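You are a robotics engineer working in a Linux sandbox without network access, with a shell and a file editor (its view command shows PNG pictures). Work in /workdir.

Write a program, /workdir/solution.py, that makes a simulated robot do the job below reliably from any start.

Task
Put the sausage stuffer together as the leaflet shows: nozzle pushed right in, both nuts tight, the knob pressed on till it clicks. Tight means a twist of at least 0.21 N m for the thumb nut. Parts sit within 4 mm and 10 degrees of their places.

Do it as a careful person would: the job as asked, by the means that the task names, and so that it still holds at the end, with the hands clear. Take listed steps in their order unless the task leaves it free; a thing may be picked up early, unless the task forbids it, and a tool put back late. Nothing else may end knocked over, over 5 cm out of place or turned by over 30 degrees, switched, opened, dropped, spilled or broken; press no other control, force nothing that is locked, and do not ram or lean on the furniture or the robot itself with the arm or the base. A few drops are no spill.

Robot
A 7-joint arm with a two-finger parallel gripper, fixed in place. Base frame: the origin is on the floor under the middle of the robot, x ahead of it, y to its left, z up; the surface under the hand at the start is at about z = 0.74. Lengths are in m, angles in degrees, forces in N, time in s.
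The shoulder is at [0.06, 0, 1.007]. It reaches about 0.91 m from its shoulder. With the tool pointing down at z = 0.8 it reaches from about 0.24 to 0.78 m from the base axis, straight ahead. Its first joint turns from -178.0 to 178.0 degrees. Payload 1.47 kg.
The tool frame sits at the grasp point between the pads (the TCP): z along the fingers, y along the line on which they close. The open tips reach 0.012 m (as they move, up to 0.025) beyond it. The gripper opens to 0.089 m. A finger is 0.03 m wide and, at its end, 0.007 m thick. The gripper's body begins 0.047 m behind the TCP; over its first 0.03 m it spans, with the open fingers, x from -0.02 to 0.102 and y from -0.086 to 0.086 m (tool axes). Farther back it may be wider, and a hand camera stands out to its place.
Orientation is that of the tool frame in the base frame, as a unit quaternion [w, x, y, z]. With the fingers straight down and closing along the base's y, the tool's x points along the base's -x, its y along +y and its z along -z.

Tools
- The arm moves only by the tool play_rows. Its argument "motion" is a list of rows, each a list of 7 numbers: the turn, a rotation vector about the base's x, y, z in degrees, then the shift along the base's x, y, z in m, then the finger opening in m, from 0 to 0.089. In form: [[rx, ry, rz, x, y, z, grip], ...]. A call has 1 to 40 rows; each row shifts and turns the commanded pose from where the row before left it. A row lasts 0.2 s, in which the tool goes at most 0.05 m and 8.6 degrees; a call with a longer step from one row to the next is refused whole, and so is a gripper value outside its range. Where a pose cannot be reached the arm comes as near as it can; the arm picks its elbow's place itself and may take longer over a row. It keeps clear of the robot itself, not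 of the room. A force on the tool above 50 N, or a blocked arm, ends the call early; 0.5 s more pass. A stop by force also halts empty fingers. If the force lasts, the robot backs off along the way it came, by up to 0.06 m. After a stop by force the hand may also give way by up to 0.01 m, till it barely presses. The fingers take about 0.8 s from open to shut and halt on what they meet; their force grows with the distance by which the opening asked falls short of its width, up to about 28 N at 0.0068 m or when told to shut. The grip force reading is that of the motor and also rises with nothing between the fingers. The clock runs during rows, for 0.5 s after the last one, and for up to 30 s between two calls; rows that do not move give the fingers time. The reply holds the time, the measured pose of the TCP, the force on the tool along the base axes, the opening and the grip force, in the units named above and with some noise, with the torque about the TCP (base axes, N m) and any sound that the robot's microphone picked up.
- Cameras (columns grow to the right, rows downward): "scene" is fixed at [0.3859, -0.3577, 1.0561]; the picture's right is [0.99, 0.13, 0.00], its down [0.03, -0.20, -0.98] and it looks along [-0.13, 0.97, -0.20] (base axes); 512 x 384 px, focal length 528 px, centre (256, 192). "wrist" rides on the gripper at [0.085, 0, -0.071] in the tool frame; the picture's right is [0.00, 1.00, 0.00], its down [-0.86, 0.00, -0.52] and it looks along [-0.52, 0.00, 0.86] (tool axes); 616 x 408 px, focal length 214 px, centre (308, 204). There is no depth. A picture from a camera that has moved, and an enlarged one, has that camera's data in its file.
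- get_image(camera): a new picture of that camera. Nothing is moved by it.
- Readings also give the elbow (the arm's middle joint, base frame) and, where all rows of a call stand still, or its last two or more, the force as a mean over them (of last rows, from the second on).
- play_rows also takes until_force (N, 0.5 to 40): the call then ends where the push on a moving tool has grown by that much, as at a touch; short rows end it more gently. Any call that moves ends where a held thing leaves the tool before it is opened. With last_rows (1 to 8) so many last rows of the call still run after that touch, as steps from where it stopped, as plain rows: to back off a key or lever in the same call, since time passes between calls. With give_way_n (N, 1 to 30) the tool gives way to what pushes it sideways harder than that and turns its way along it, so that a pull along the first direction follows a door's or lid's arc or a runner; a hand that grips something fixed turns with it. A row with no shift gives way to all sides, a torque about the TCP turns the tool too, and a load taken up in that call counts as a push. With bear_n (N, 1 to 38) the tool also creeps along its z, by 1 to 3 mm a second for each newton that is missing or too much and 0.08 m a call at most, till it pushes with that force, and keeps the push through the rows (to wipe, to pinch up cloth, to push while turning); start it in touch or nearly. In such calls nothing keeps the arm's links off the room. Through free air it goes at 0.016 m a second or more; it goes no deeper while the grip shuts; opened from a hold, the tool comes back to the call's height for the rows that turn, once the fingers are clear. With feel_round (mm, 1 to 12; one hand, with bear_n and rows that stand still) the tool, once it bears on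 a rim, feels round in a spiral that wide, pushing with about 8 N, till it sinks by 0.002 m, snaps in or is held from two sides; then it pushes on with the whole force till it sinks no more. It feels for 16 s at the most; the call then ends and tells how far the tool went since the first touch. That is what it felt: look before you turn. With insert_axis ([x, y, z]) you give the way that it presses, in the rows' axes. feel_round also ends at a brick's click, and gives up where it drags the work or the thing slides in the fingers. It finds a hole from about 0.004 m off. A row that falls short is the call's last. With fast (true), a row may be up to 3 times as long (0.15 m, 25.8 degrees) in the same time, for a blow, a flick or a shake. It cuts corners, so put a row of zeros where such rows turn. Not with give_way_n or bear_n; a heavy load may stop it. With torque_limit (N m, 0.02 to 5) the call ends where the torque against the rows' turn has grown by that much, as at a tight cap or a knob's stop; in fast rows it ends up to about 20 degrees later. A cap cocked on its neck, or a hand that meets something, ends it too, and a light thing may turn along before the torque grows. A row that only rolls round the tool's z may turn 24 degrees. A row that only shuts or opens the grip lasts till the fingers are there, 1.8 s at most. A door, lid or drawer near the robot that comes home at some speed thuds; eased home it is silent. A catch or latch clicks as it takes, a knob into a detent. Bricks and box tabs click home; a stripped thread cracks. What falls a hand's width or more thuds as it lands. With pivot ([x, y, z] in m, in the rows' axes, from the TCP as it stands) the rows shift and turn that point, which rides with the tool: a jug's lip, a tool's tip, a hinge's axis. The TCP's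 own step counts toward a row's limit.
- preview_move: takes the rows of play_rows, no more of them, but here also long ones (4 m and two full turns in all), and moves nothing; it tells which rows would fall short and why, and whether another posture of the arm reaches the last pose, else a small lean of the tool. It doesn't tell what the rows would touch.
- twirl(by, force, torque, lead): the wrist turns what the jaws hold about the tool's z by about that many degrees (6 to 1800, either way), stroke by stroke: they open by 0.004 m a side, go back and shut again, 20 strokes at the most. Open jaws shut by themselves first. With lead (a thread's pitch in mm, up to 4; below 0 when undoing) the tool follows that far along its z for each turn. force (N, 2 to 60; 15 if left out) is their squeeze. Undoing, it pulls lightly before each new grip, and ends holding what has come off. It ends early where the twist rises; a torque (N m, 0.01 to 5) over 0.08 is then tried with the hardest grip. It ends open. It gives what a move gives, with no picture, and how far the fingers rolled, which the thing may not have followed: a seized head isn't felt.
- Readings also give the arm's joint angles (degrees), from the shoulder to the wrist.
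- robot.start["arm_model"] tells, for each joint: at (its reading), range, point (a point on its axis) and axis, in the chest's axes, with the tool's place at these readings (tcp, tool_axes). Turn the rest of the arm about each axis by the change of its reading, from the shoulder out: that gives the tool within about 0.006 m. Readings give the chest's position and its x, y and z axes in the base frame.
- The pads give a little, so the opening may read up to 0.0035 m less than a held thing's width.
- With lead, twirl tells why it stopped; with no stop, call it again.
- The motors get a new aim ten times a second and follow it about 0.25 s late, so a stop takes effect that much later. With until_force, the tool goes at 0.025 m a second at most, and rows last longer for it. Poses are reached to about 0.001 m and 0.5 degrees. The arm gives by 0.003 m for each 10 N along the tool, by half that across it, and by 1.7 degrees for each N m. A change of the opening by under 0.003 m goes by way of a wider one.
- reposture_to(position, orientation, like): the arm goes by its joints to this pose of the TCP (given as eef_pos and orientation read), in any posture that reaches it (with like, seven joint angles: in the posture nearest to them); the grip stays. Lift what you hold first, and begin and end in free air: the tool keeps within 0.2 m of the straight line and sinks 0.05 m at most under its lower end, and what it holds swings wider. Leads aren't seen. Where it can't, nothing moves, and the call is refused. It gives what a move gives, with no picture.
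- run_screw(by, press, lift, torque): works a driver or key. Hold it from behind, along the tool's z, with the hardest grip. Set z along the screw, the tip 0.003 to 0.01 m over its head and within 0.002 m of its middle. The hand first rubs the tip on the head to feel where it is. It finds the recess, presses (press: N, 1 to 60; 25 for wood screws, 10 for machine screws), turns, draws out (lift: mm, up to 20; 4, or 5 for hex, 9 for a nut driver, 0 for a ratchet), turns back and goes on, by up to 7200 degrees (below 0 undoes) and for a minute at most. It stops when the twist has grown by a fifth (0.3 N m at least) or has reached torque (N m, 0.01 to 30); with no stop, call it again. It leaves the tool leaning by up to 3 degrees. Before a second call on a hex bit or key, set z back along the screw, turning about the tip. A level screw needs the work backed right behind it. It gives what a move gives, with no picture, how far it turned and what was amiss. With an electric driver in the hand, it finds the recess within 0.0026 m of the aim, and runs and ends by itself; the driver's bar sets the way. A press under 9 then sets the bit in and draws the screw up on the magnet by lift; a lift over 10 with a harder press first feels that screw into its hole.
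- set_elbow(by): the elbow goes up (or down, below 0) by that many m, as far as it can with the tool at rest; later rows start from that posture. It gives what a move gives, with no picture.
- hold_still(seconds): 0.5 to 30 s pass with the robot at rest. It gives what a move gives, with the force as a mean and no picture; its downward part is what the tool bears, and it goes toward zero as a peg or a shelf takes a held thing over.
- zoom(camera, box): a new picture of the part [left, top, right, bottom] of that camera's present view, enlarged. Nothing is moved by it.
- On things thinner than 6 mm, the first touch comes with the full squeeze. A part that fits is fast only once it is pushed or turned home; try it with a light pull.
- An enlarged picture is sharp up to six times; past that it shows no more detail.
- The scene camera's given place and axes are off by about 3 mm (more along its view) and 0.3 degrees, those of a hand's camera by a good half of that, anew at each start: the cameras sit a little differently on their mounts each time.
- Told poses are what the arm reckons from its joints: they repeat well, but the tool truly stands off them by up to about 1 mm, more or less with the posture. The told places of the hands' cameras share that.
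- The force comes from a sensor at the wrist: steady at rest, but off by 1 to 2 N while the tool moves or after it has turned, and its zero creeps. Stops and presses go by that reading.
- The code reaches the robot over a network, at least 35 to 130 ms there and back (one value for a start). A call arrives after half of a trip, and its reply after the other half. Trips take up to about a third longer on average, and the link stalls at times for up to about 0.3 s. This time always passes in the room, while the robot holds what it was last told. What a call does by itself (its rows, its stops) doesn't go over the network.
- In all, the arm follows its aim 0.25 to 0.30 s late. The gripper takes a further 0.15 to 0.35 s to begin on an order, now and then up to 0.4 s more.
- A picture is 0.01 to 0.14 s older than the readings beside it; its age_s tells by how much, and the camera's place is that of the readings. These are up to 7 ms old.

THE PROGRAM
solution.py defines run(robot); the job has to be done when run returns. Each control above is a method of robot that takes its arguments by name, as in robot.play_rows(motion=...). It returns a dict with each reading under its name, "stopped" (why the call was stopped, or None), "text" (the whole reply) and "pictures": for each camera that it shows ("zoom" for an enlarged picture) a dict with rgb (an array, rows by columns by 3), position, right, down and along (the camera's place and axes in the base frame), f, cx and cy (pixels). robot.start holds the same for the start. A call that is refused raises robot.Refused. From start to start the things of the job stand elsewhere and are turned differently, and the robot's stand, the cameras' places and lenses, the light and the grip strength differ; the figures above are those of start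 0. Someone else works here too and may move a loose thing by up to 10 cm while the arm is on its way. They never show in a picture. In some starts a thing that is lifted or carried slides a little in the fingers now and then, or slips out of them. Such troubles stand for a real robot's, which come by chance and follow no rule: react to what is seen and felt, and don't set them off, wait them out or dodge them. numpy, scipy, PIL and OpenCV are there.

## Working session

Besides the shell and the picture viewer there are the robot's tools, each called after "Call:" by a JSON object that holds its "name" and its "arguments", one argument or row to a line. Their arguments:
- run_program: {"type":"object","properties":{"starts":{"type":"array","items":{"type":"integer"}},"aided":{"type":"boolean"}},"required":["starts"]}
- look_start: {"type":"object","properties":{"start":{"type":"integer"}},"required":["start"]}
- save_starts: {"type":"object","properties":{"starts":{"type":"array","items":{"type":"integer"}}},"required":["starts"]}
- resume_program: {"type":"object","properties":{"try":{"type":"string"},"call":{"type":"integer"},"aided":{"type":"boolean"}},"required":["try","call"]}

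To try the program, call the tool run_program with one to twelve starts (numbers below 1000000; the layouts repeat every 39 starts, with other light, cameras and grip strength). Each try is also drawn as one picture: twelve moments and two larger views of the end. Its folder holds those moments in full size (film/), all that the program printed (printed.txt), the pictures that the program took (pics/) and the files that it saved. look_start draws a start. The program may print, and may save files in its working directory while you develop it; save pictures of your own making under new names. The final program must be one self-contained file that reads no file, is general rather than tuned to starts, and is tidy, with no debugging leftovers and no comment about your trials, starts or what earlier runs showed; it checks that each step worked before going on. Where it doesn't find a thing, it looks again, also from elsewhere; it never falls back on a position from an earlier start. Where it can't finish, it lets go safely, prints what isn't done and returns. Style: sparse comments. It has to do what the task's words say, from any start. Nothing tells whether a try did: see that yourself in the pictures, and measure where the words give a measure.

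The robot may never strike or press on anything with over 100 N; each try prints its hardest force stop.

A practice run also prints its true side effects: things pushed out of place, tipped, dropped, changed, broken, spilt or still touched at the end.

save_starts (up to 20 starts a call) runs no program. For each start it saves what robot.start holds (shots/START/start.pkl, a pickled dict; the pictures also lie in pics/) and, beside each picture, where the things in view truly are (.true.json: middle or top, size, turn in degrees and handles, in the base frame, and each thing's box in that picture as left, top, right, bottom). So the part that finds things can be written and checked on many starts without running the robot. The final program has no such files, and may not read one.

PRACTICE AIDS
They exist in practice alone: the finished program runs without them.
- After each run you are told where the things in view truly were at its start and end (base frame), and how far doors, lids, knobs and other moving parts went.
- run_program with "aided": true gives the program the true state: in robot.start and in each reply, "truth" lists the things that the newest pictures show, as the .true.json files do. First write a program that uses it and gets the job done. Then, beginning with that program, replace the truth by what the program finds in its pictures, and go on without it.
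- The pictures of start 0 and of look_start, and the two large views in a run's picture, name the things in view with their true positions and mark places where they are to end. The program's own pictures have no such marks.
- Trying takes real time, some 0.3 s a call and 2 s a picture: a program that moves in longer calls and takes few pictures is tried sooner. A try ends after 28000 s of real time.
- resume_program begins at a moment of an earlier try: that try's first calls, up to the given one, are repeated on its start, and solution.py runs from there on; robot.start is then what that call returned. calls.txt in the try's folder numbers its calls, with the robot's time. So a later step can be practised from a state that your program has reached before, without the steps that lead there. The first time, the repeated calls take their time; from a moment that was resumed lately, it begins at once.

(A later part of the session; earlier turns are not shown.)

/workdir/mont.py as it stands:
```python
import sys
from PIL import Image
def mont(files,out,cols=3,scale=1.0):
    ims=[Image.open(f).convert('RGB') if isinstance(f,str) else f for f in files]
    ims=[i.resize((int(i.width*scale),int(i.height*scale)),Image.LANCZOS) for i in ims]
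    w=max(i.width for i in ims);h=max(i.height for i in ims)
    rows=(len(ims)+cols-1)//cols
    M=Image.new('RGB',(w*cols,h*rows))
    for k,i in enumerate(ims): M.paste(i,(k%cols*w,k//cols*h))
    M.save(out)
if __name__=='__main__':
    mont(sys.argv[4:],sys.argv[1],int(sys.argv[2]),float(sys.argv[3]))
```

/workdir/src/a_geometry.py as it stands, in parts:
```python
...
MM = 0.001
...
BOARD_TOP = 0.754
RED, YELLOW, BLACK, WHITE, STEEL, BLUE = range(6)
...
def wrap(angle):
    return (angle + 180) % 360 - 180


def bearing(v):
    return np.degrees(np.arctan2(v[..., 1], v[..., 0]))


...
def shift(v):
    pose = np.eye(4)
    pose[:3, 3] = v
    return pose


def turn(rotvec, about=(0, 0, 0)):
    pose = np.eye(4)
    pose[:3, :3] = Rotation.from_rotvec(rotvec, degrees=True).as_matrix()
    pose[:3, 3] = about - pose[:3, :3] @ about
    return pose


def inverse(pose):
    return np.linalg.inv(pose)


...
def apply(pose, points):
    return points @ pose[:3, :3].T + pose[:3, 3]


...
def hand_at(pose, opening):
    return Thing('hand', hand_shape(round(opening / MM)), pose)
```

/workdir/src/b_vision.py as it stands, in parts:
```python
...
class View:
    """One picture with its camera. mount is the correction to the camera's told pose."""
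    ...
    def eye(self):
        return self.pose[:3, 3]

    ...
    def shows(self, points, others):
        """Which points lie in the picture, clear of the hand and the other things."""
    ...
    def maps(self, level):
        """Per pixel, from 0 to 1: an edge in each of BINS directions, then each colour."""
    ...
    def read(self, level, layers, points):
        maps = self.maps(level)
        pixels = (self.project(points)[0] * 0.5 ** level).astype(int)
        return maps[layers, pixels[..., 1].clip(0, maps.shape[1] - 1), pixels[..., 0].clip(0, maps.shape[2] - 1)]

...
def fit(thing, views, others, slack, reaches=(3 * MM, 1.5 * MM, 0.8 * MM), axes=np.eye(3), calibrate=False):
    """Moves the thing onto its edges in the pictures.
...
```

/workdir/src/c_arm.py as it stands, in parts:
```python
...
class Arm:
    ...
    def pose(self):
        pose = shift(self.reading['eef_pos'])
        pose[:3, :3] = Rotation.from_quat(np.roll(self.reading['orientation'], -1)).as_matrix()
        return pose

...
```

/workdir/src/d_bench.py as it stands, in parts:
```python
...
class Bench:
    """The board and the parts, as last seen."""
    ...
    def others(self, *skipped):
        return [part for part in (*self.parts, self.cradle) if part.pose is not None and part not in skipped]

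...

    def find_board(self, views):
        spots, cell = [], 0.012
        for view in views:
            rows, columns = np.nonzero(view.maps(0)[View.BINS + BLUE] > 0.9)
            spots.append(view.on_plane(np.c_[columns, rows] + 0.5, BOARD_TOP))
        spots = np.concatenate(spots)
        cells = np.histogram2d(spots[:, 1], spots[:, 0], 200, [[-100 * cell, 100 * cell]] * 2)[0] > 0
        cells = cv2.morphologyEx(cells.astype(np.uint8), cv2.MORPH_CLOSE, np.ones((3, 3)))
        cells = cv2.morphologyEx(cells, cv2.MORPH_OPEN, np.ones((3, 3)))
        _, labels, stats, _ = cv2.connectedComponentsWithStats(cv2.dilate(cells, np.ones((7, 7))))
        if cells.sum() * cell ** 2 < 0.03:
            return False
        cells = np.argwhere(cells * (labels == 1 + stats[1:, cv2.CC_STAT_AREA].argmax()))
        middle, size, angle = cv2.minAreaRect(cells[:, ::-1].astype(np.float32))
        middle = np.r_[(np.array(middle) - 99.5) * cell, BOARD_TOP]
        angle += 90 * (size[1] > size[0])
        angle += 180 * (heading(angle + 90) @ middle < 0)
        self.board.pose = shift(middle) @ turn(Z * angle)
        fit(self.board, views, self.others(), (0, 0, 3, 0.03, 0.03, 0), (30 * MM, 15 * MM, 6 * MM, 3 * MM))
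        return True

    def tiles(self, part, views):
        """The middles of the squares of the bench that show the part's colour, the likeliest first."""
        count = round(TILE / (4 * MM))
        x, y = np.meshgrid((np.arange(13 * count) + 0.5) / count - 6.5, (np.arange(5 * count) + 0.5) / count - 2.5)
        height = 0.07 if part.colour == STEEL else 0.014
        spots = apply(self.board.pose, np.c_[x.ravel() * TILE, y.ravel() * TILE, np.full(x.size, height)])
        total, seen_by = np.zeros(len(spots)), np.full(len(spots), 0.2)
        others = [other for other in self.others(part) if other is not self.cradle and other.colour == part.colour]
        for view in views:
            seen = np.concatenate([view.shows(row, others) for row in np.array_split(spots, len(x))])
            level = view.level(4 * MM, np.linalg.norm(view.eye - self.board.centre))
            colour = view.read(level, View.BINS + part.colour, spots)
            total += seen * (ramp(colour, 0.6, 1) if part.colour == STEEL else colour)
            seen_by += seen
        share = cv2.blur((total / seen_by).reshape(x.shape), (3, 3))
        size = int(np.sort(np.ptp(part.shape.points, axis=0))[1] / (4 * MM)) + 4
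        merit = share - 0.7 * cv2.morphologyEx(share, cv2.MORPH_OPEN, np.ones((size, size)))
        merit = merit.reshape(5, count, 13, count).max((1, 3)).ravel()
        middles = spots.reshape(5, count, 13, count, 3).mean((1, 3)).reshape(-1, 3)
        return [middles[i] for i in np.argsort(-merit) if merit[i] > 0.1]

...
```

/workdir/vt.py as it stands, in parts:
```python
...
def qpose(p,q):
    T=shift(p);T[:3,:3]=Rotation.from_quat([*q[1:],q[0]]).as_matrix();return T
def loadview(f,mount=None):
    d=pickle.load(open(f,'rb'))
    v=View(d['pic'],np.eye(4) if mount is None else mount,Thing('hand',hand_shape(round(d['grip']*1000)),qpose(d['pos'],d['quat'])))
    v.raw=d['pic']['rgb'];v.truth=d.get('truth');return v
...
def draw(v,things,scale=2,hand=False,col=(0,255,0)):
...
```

View /workdir/tmp/m.png

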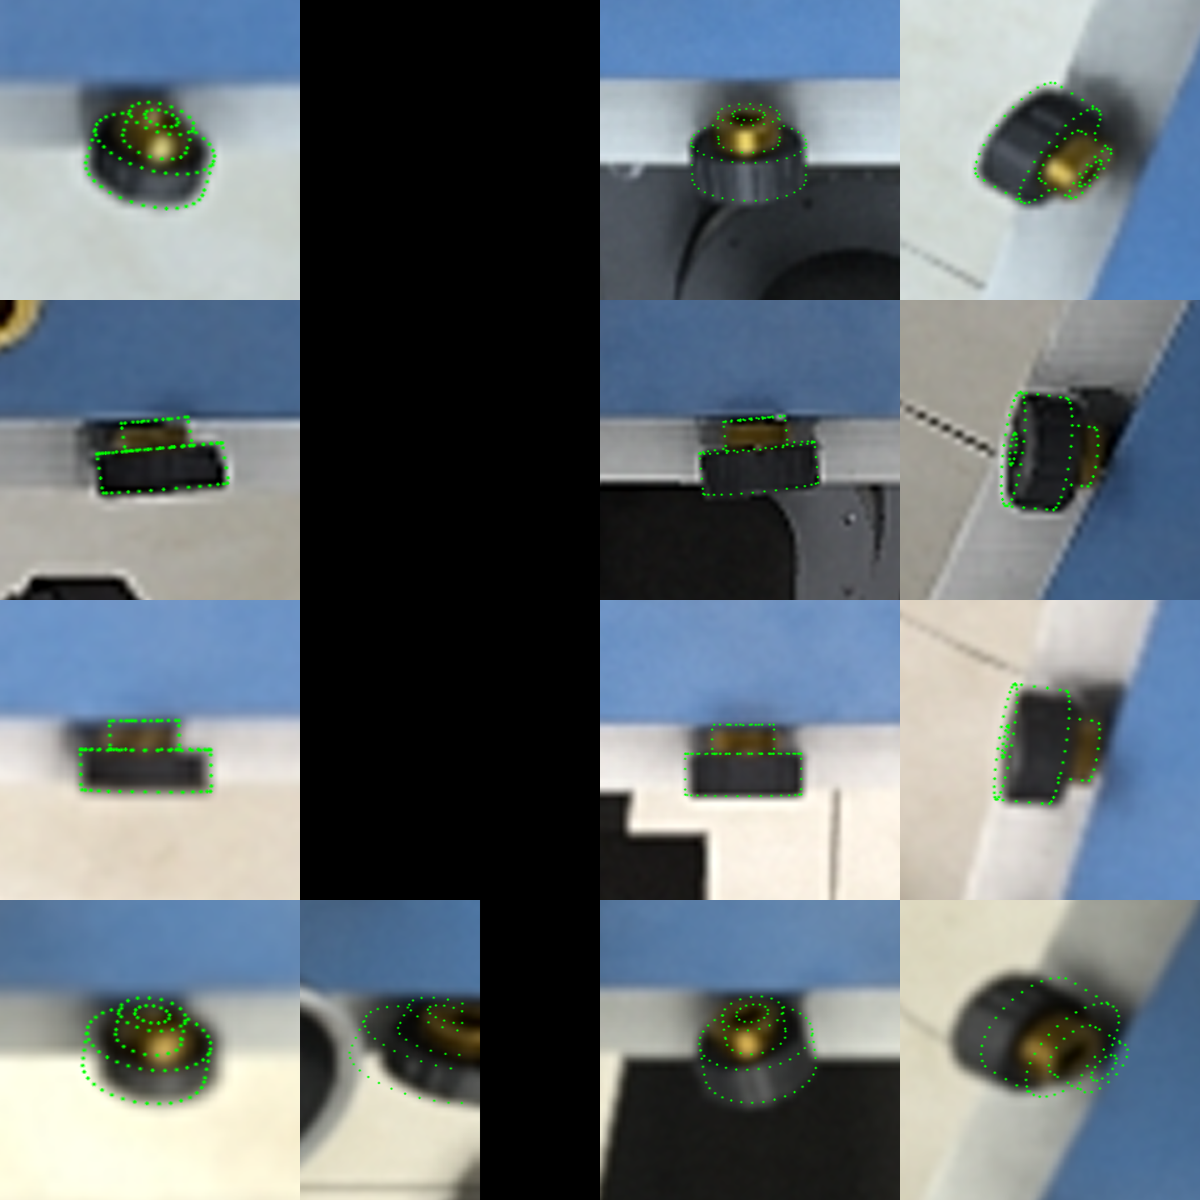

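```bash
cd /workdir; cat > t.py <<'E'
from vt import *
ims=[]
for s in (0,1,3,11,17,18,19,22):
    D=f'runs/016_start{s}'
    V={i:loadview(f'{D}/v{i:03d}.pkl') for i in(2,4,6,13)}; views=list(V.values())
    t=[t for v in V.values() for t in v.truth if 'board' in t['name']][0]
    b=Bench(); b.find_board(views); 
    print(s,np.round((b.board.centre-t['centre'])*1000),wrap(bearing(b.board.pose[:3,0])-t['yaw']).round(1),t['size'])
    if s in(0,3):
        for v in views:
            ims.append(draw(v,[b.board],1)); ims.append(Image.fromarray((v.maps(0)[8+BLUE]>0.9).astype(np.uint8)*255).convert('RGB'))
mont(ims,'tmp/m.png',4,0.6)
E
python3 t.py
```

```text
0 [-80. -75.  -9.] -2.9 [0.88, 0.3, 0.032]
1 [-3.  2. -9.] 0.0 [0.88, 0.3, 0.032]
3 [-47. -55.  -9.] -1.1 [0.88, 0.3, 0.032]
11 [ 1. -1. -9.] 0.1 [0.88, 0.3, 0.032]
17 [-4.  3. -9.] 0.2 [0.88, 0.3, 0.032]
18 [ 4. -0. -9.] -0.0 [0.88, 0.3, 0.032]
19 [-1.  2. -9.] -0.3 [0.88, 0.3, 0.032]
22 [-50. -44.  -9.] -0.3 [0.88, 0.3, 0.032]
```

View /workdir/tmp/m.png

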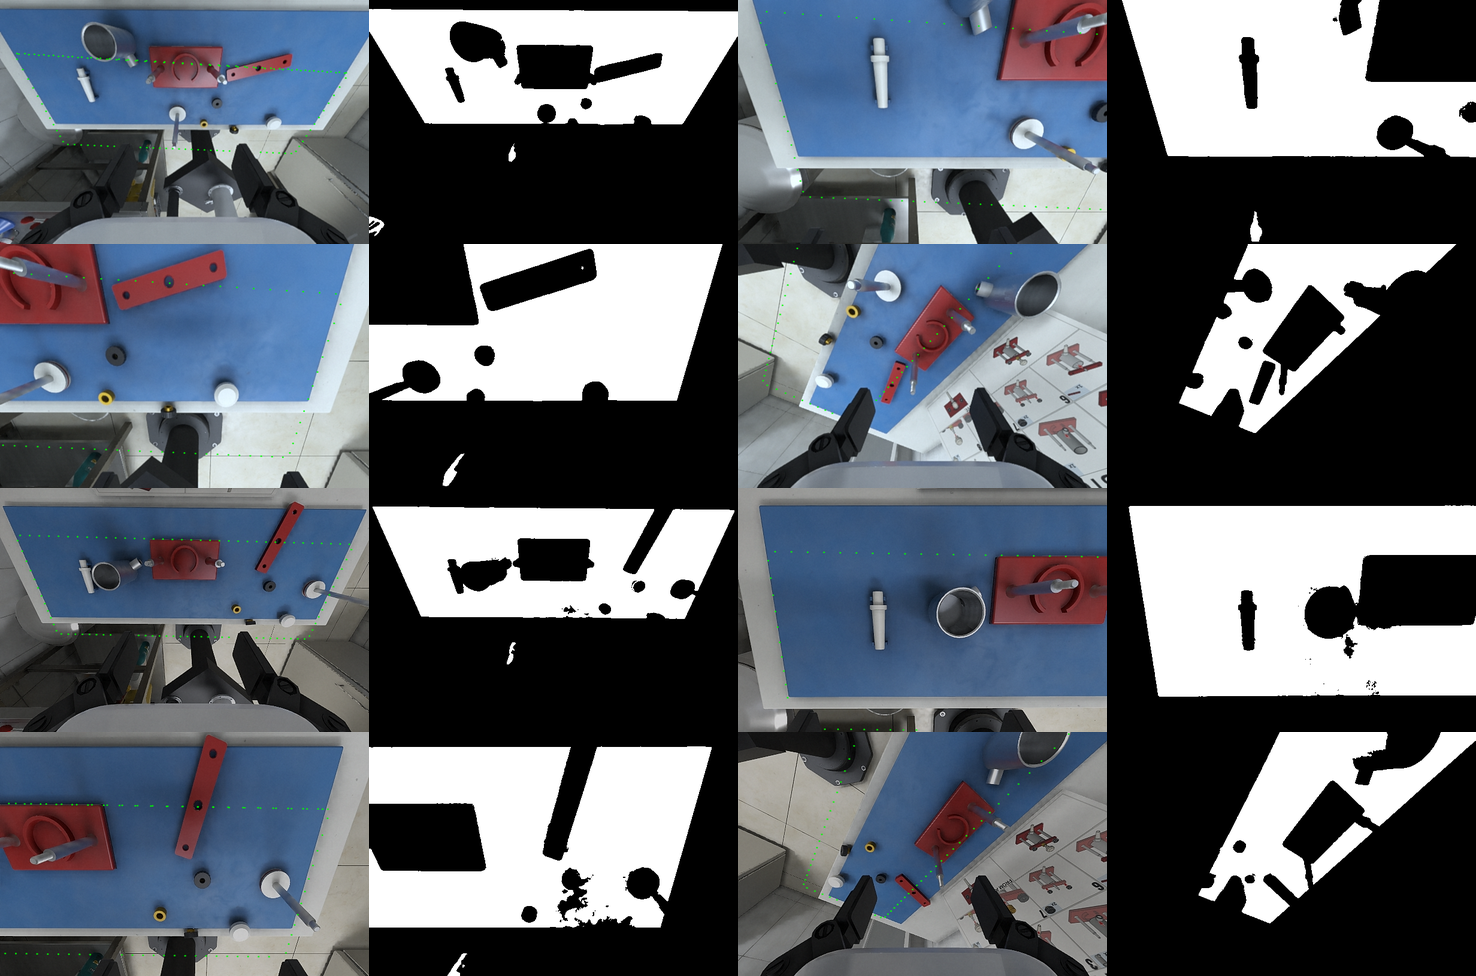

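```bash
cd /workdir; python3 - <<'E'
p='src/d_bench.py'; s=open(p).read()
a=s.index("    def find_board(self, views):"); b=s.index("    def tiles(self, part, views):")
s=s[:a]+'''    def find_board(self, views):
        """Finds the board as the rectangle of its size that takes in the most blue."""
        cell, count = 0.01, 240
        x, y = (np.indices((count, count))[::-1] - count // 2) * cell
        spots = np.c_[x.ravel(), y.ravel(), np.full(x.size, BOARD_TOP)]
        blue, seen = np.zeros((2, len(spots)), bool)
        for view in views:
            shown = view.shows(spots, [])
            blue |= shown & (view.read(1, View.BINS + BLUE, spots) > 0.8)
            seen |= shown
        evidence = (1.3 * blue - 0.3 * seen).reshape(x.shape)
        best = 0.08 / cell ** 2, None
        for angle in range(0, 180, 2):
            rotation = cv2.getRotationMatrix2D((count // 2, count // 2), angle, 1)
            merit = cv2.boxFilter(cv2.warpAffine(evidence, rotation, x.shape), -1, (89, 31), normalize=False)
            _, top, _, corner = cv2.minMaxLoc(merit)
            if top > best[0]:
                best = top, turn(Z * angle) @ shift([*(np.array(corner) - count // 2) * cell, BOARD_TOP])
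        if best[1] is None:
            return False
        self.board.pose = best[1] @ turn(Z * 180 * (best[1][:3, 1] @ best[1][:3, 3] < 0))
        fit(self.board, views, self.others(), (0, 0, 3, 0.03, 0.03, 0), (30 * MM, 15 * MM, 6 * MM, 3 * MM))
        return True

'''+s[b:]
open(p,'w').write(s)
E
cat > t.py <<'E'
from vt import *
for s in (0,1,3,11,17,18,19,22):
    D=f'runs/016_start{s}'
    V={i:loadview(f'{D}/v{i:03d}.pkl') for i in(2,4,6,13)}; views=list(V.values())
    t=[t for v in V.values() for t in v.truth if 'board' in t['name']][0]
    b=Bench(); t0=time.time(); b.find_board(views); e1=np.round((b.board.centre-t['centre'])*1000)[:2],wrap(bearing(b.board.pose[:3,0])-t['yaw']).round(1)
    b.find_board(views[:1])
    print(s,e1,np.round((b.board.centre-t['centre'])*1000)[:2],wrap(bearing(b.board.pose[:3,0])-t['yaw']).round(1),round(time.time()-t0,1))
for s in range(26):
    st=pickle.load(open(f'shots/{s}/start.pkl','rb'))
    h=hand_at(qpose(st['eef_pos'],st['orientation']),st['grip_width'])
    views=[View(p,np.eye(4),h) for p in st['pictures'].values()]
    tr=[t for f in glob.glob(f'shots/{s}/**/*.true.json',recursive=True) for t in (lambda j:j if isinstance(j,list) else j.get('things',j))(json.load(open(f))) if 'board' in t['name']]
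    b=Bench(); ok=b.find_board(views)
    print(s,ok and tr and (np.round((b.board.centre-tr[0]['centre'])*1000)[:2],wrap(bearing(b.board.pose[:3,0])-tr[0]['yaw']).round(1)),end='; ')
E
python3 t.py
```

```text
0 (array([-2.,  4.]), np.float64(-0.1)) [ 2. -3.] -0.1 0.4
1 (array([-3.,  2.]), np.float64(0.0)) [-3.  2.] -0.0 0.3
3 (array([ 2., -7.]), np.float64(-0.1)) [ 3. -8.] -0.2 0.2
11 (array([ 1., -1.]), np.float64(0.1)) [ 0. -1.] -0.1 0.3
17 (array([-4.,  3.]), np.float64(0.2)) [-4. -1.] 0.2 0.3
18 (array([ 4., -0.]), np.float64(-0.0)) [4. 0.] -0.1 0.3
19 (array([-1.,  2.]), np.float64(-0.2)) [ 1. -8.] 0.1 0.3
22 (array([0., 6.]), np.float64(-0.3)) [-2.  4.] 0.1 0.3
0 []; 1 (array([-2.,  1.]), np.float64(0.6)); 2 (array([ 1., -7.]), np.float64(0.1)); 3 (array([ 0., -3.]), np.float64(0.5)); 4 (array([-4.,  5.]), np.float64(0.1)); 5 (array([-0., -6.]), np.float64(0.1)); 6 (array([1., 3.]), np.float64(0.1)); 7 (array([-7.,  1.]), np.float64(-0.5)); 8 (array([ 0., -4.]), np.float64(0.4)); 9 (array([ 5., -2.]), np.float64(0.1)); 10 (array([-0., -2.]), np.float64(0.0)); 11 (array([-2., 46.]), np.float64(-0.4)); 12 (array([ 2., -2.]), np.float64(-0.1)); 13 []; 14 []; 15 (array([-1., -1.]), np.float64(-0.1)); 16 (array([ 2., -6.]), np.float64(-0.0)); 17 (array([-2.,  3.]), np.float64(0.4)); 18 []; 19 (array([0., 6.]), np.float64(0.3)); 20 (array([ 1., -1.]), np.float64(-0.1)); 21 (array([3., 5.]), np.float64(-0.6)); 22 (array([-8.,  4.]), np.float64(-0.1)); 23 (array([ 1., -1.]), np.float64(-0.0)); 24 []; 25 (array([-4., -1.]), np.float64(0.0)); 
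```

```bash
cd /workdir; cat > t.py <<'E'
from vt import *
ims=[]
for s in (3,19,22,0):
    D=f'runs/016_start{s}'
    V={i:loadview(f'{D}/v{i:03d}.pkl') for i in(2,4,6,13)}; views=list(V.values())
    t=[t for v in V.values() for t in v.truth if 'board' in t['name']][0]
    b=Bench(); b.find_board(views[:1]); print(apply(inverse(b.board.pose),np.array(t['centre']))*1000)
    ims.append(draw(views[0],[b.board],2).crop((0,0,1232,520)))
mont(ims,'tmp/m.png',1,1)
E
python3 t.py
```

```text
[-7.83285628  3.88624068  2.        ]
[-7.95212451 -0.99999198  2.        ]
[ 4.68304229 -1.60616645  2.        ]
[-2.94336873  0.70164253  2.        ]
```

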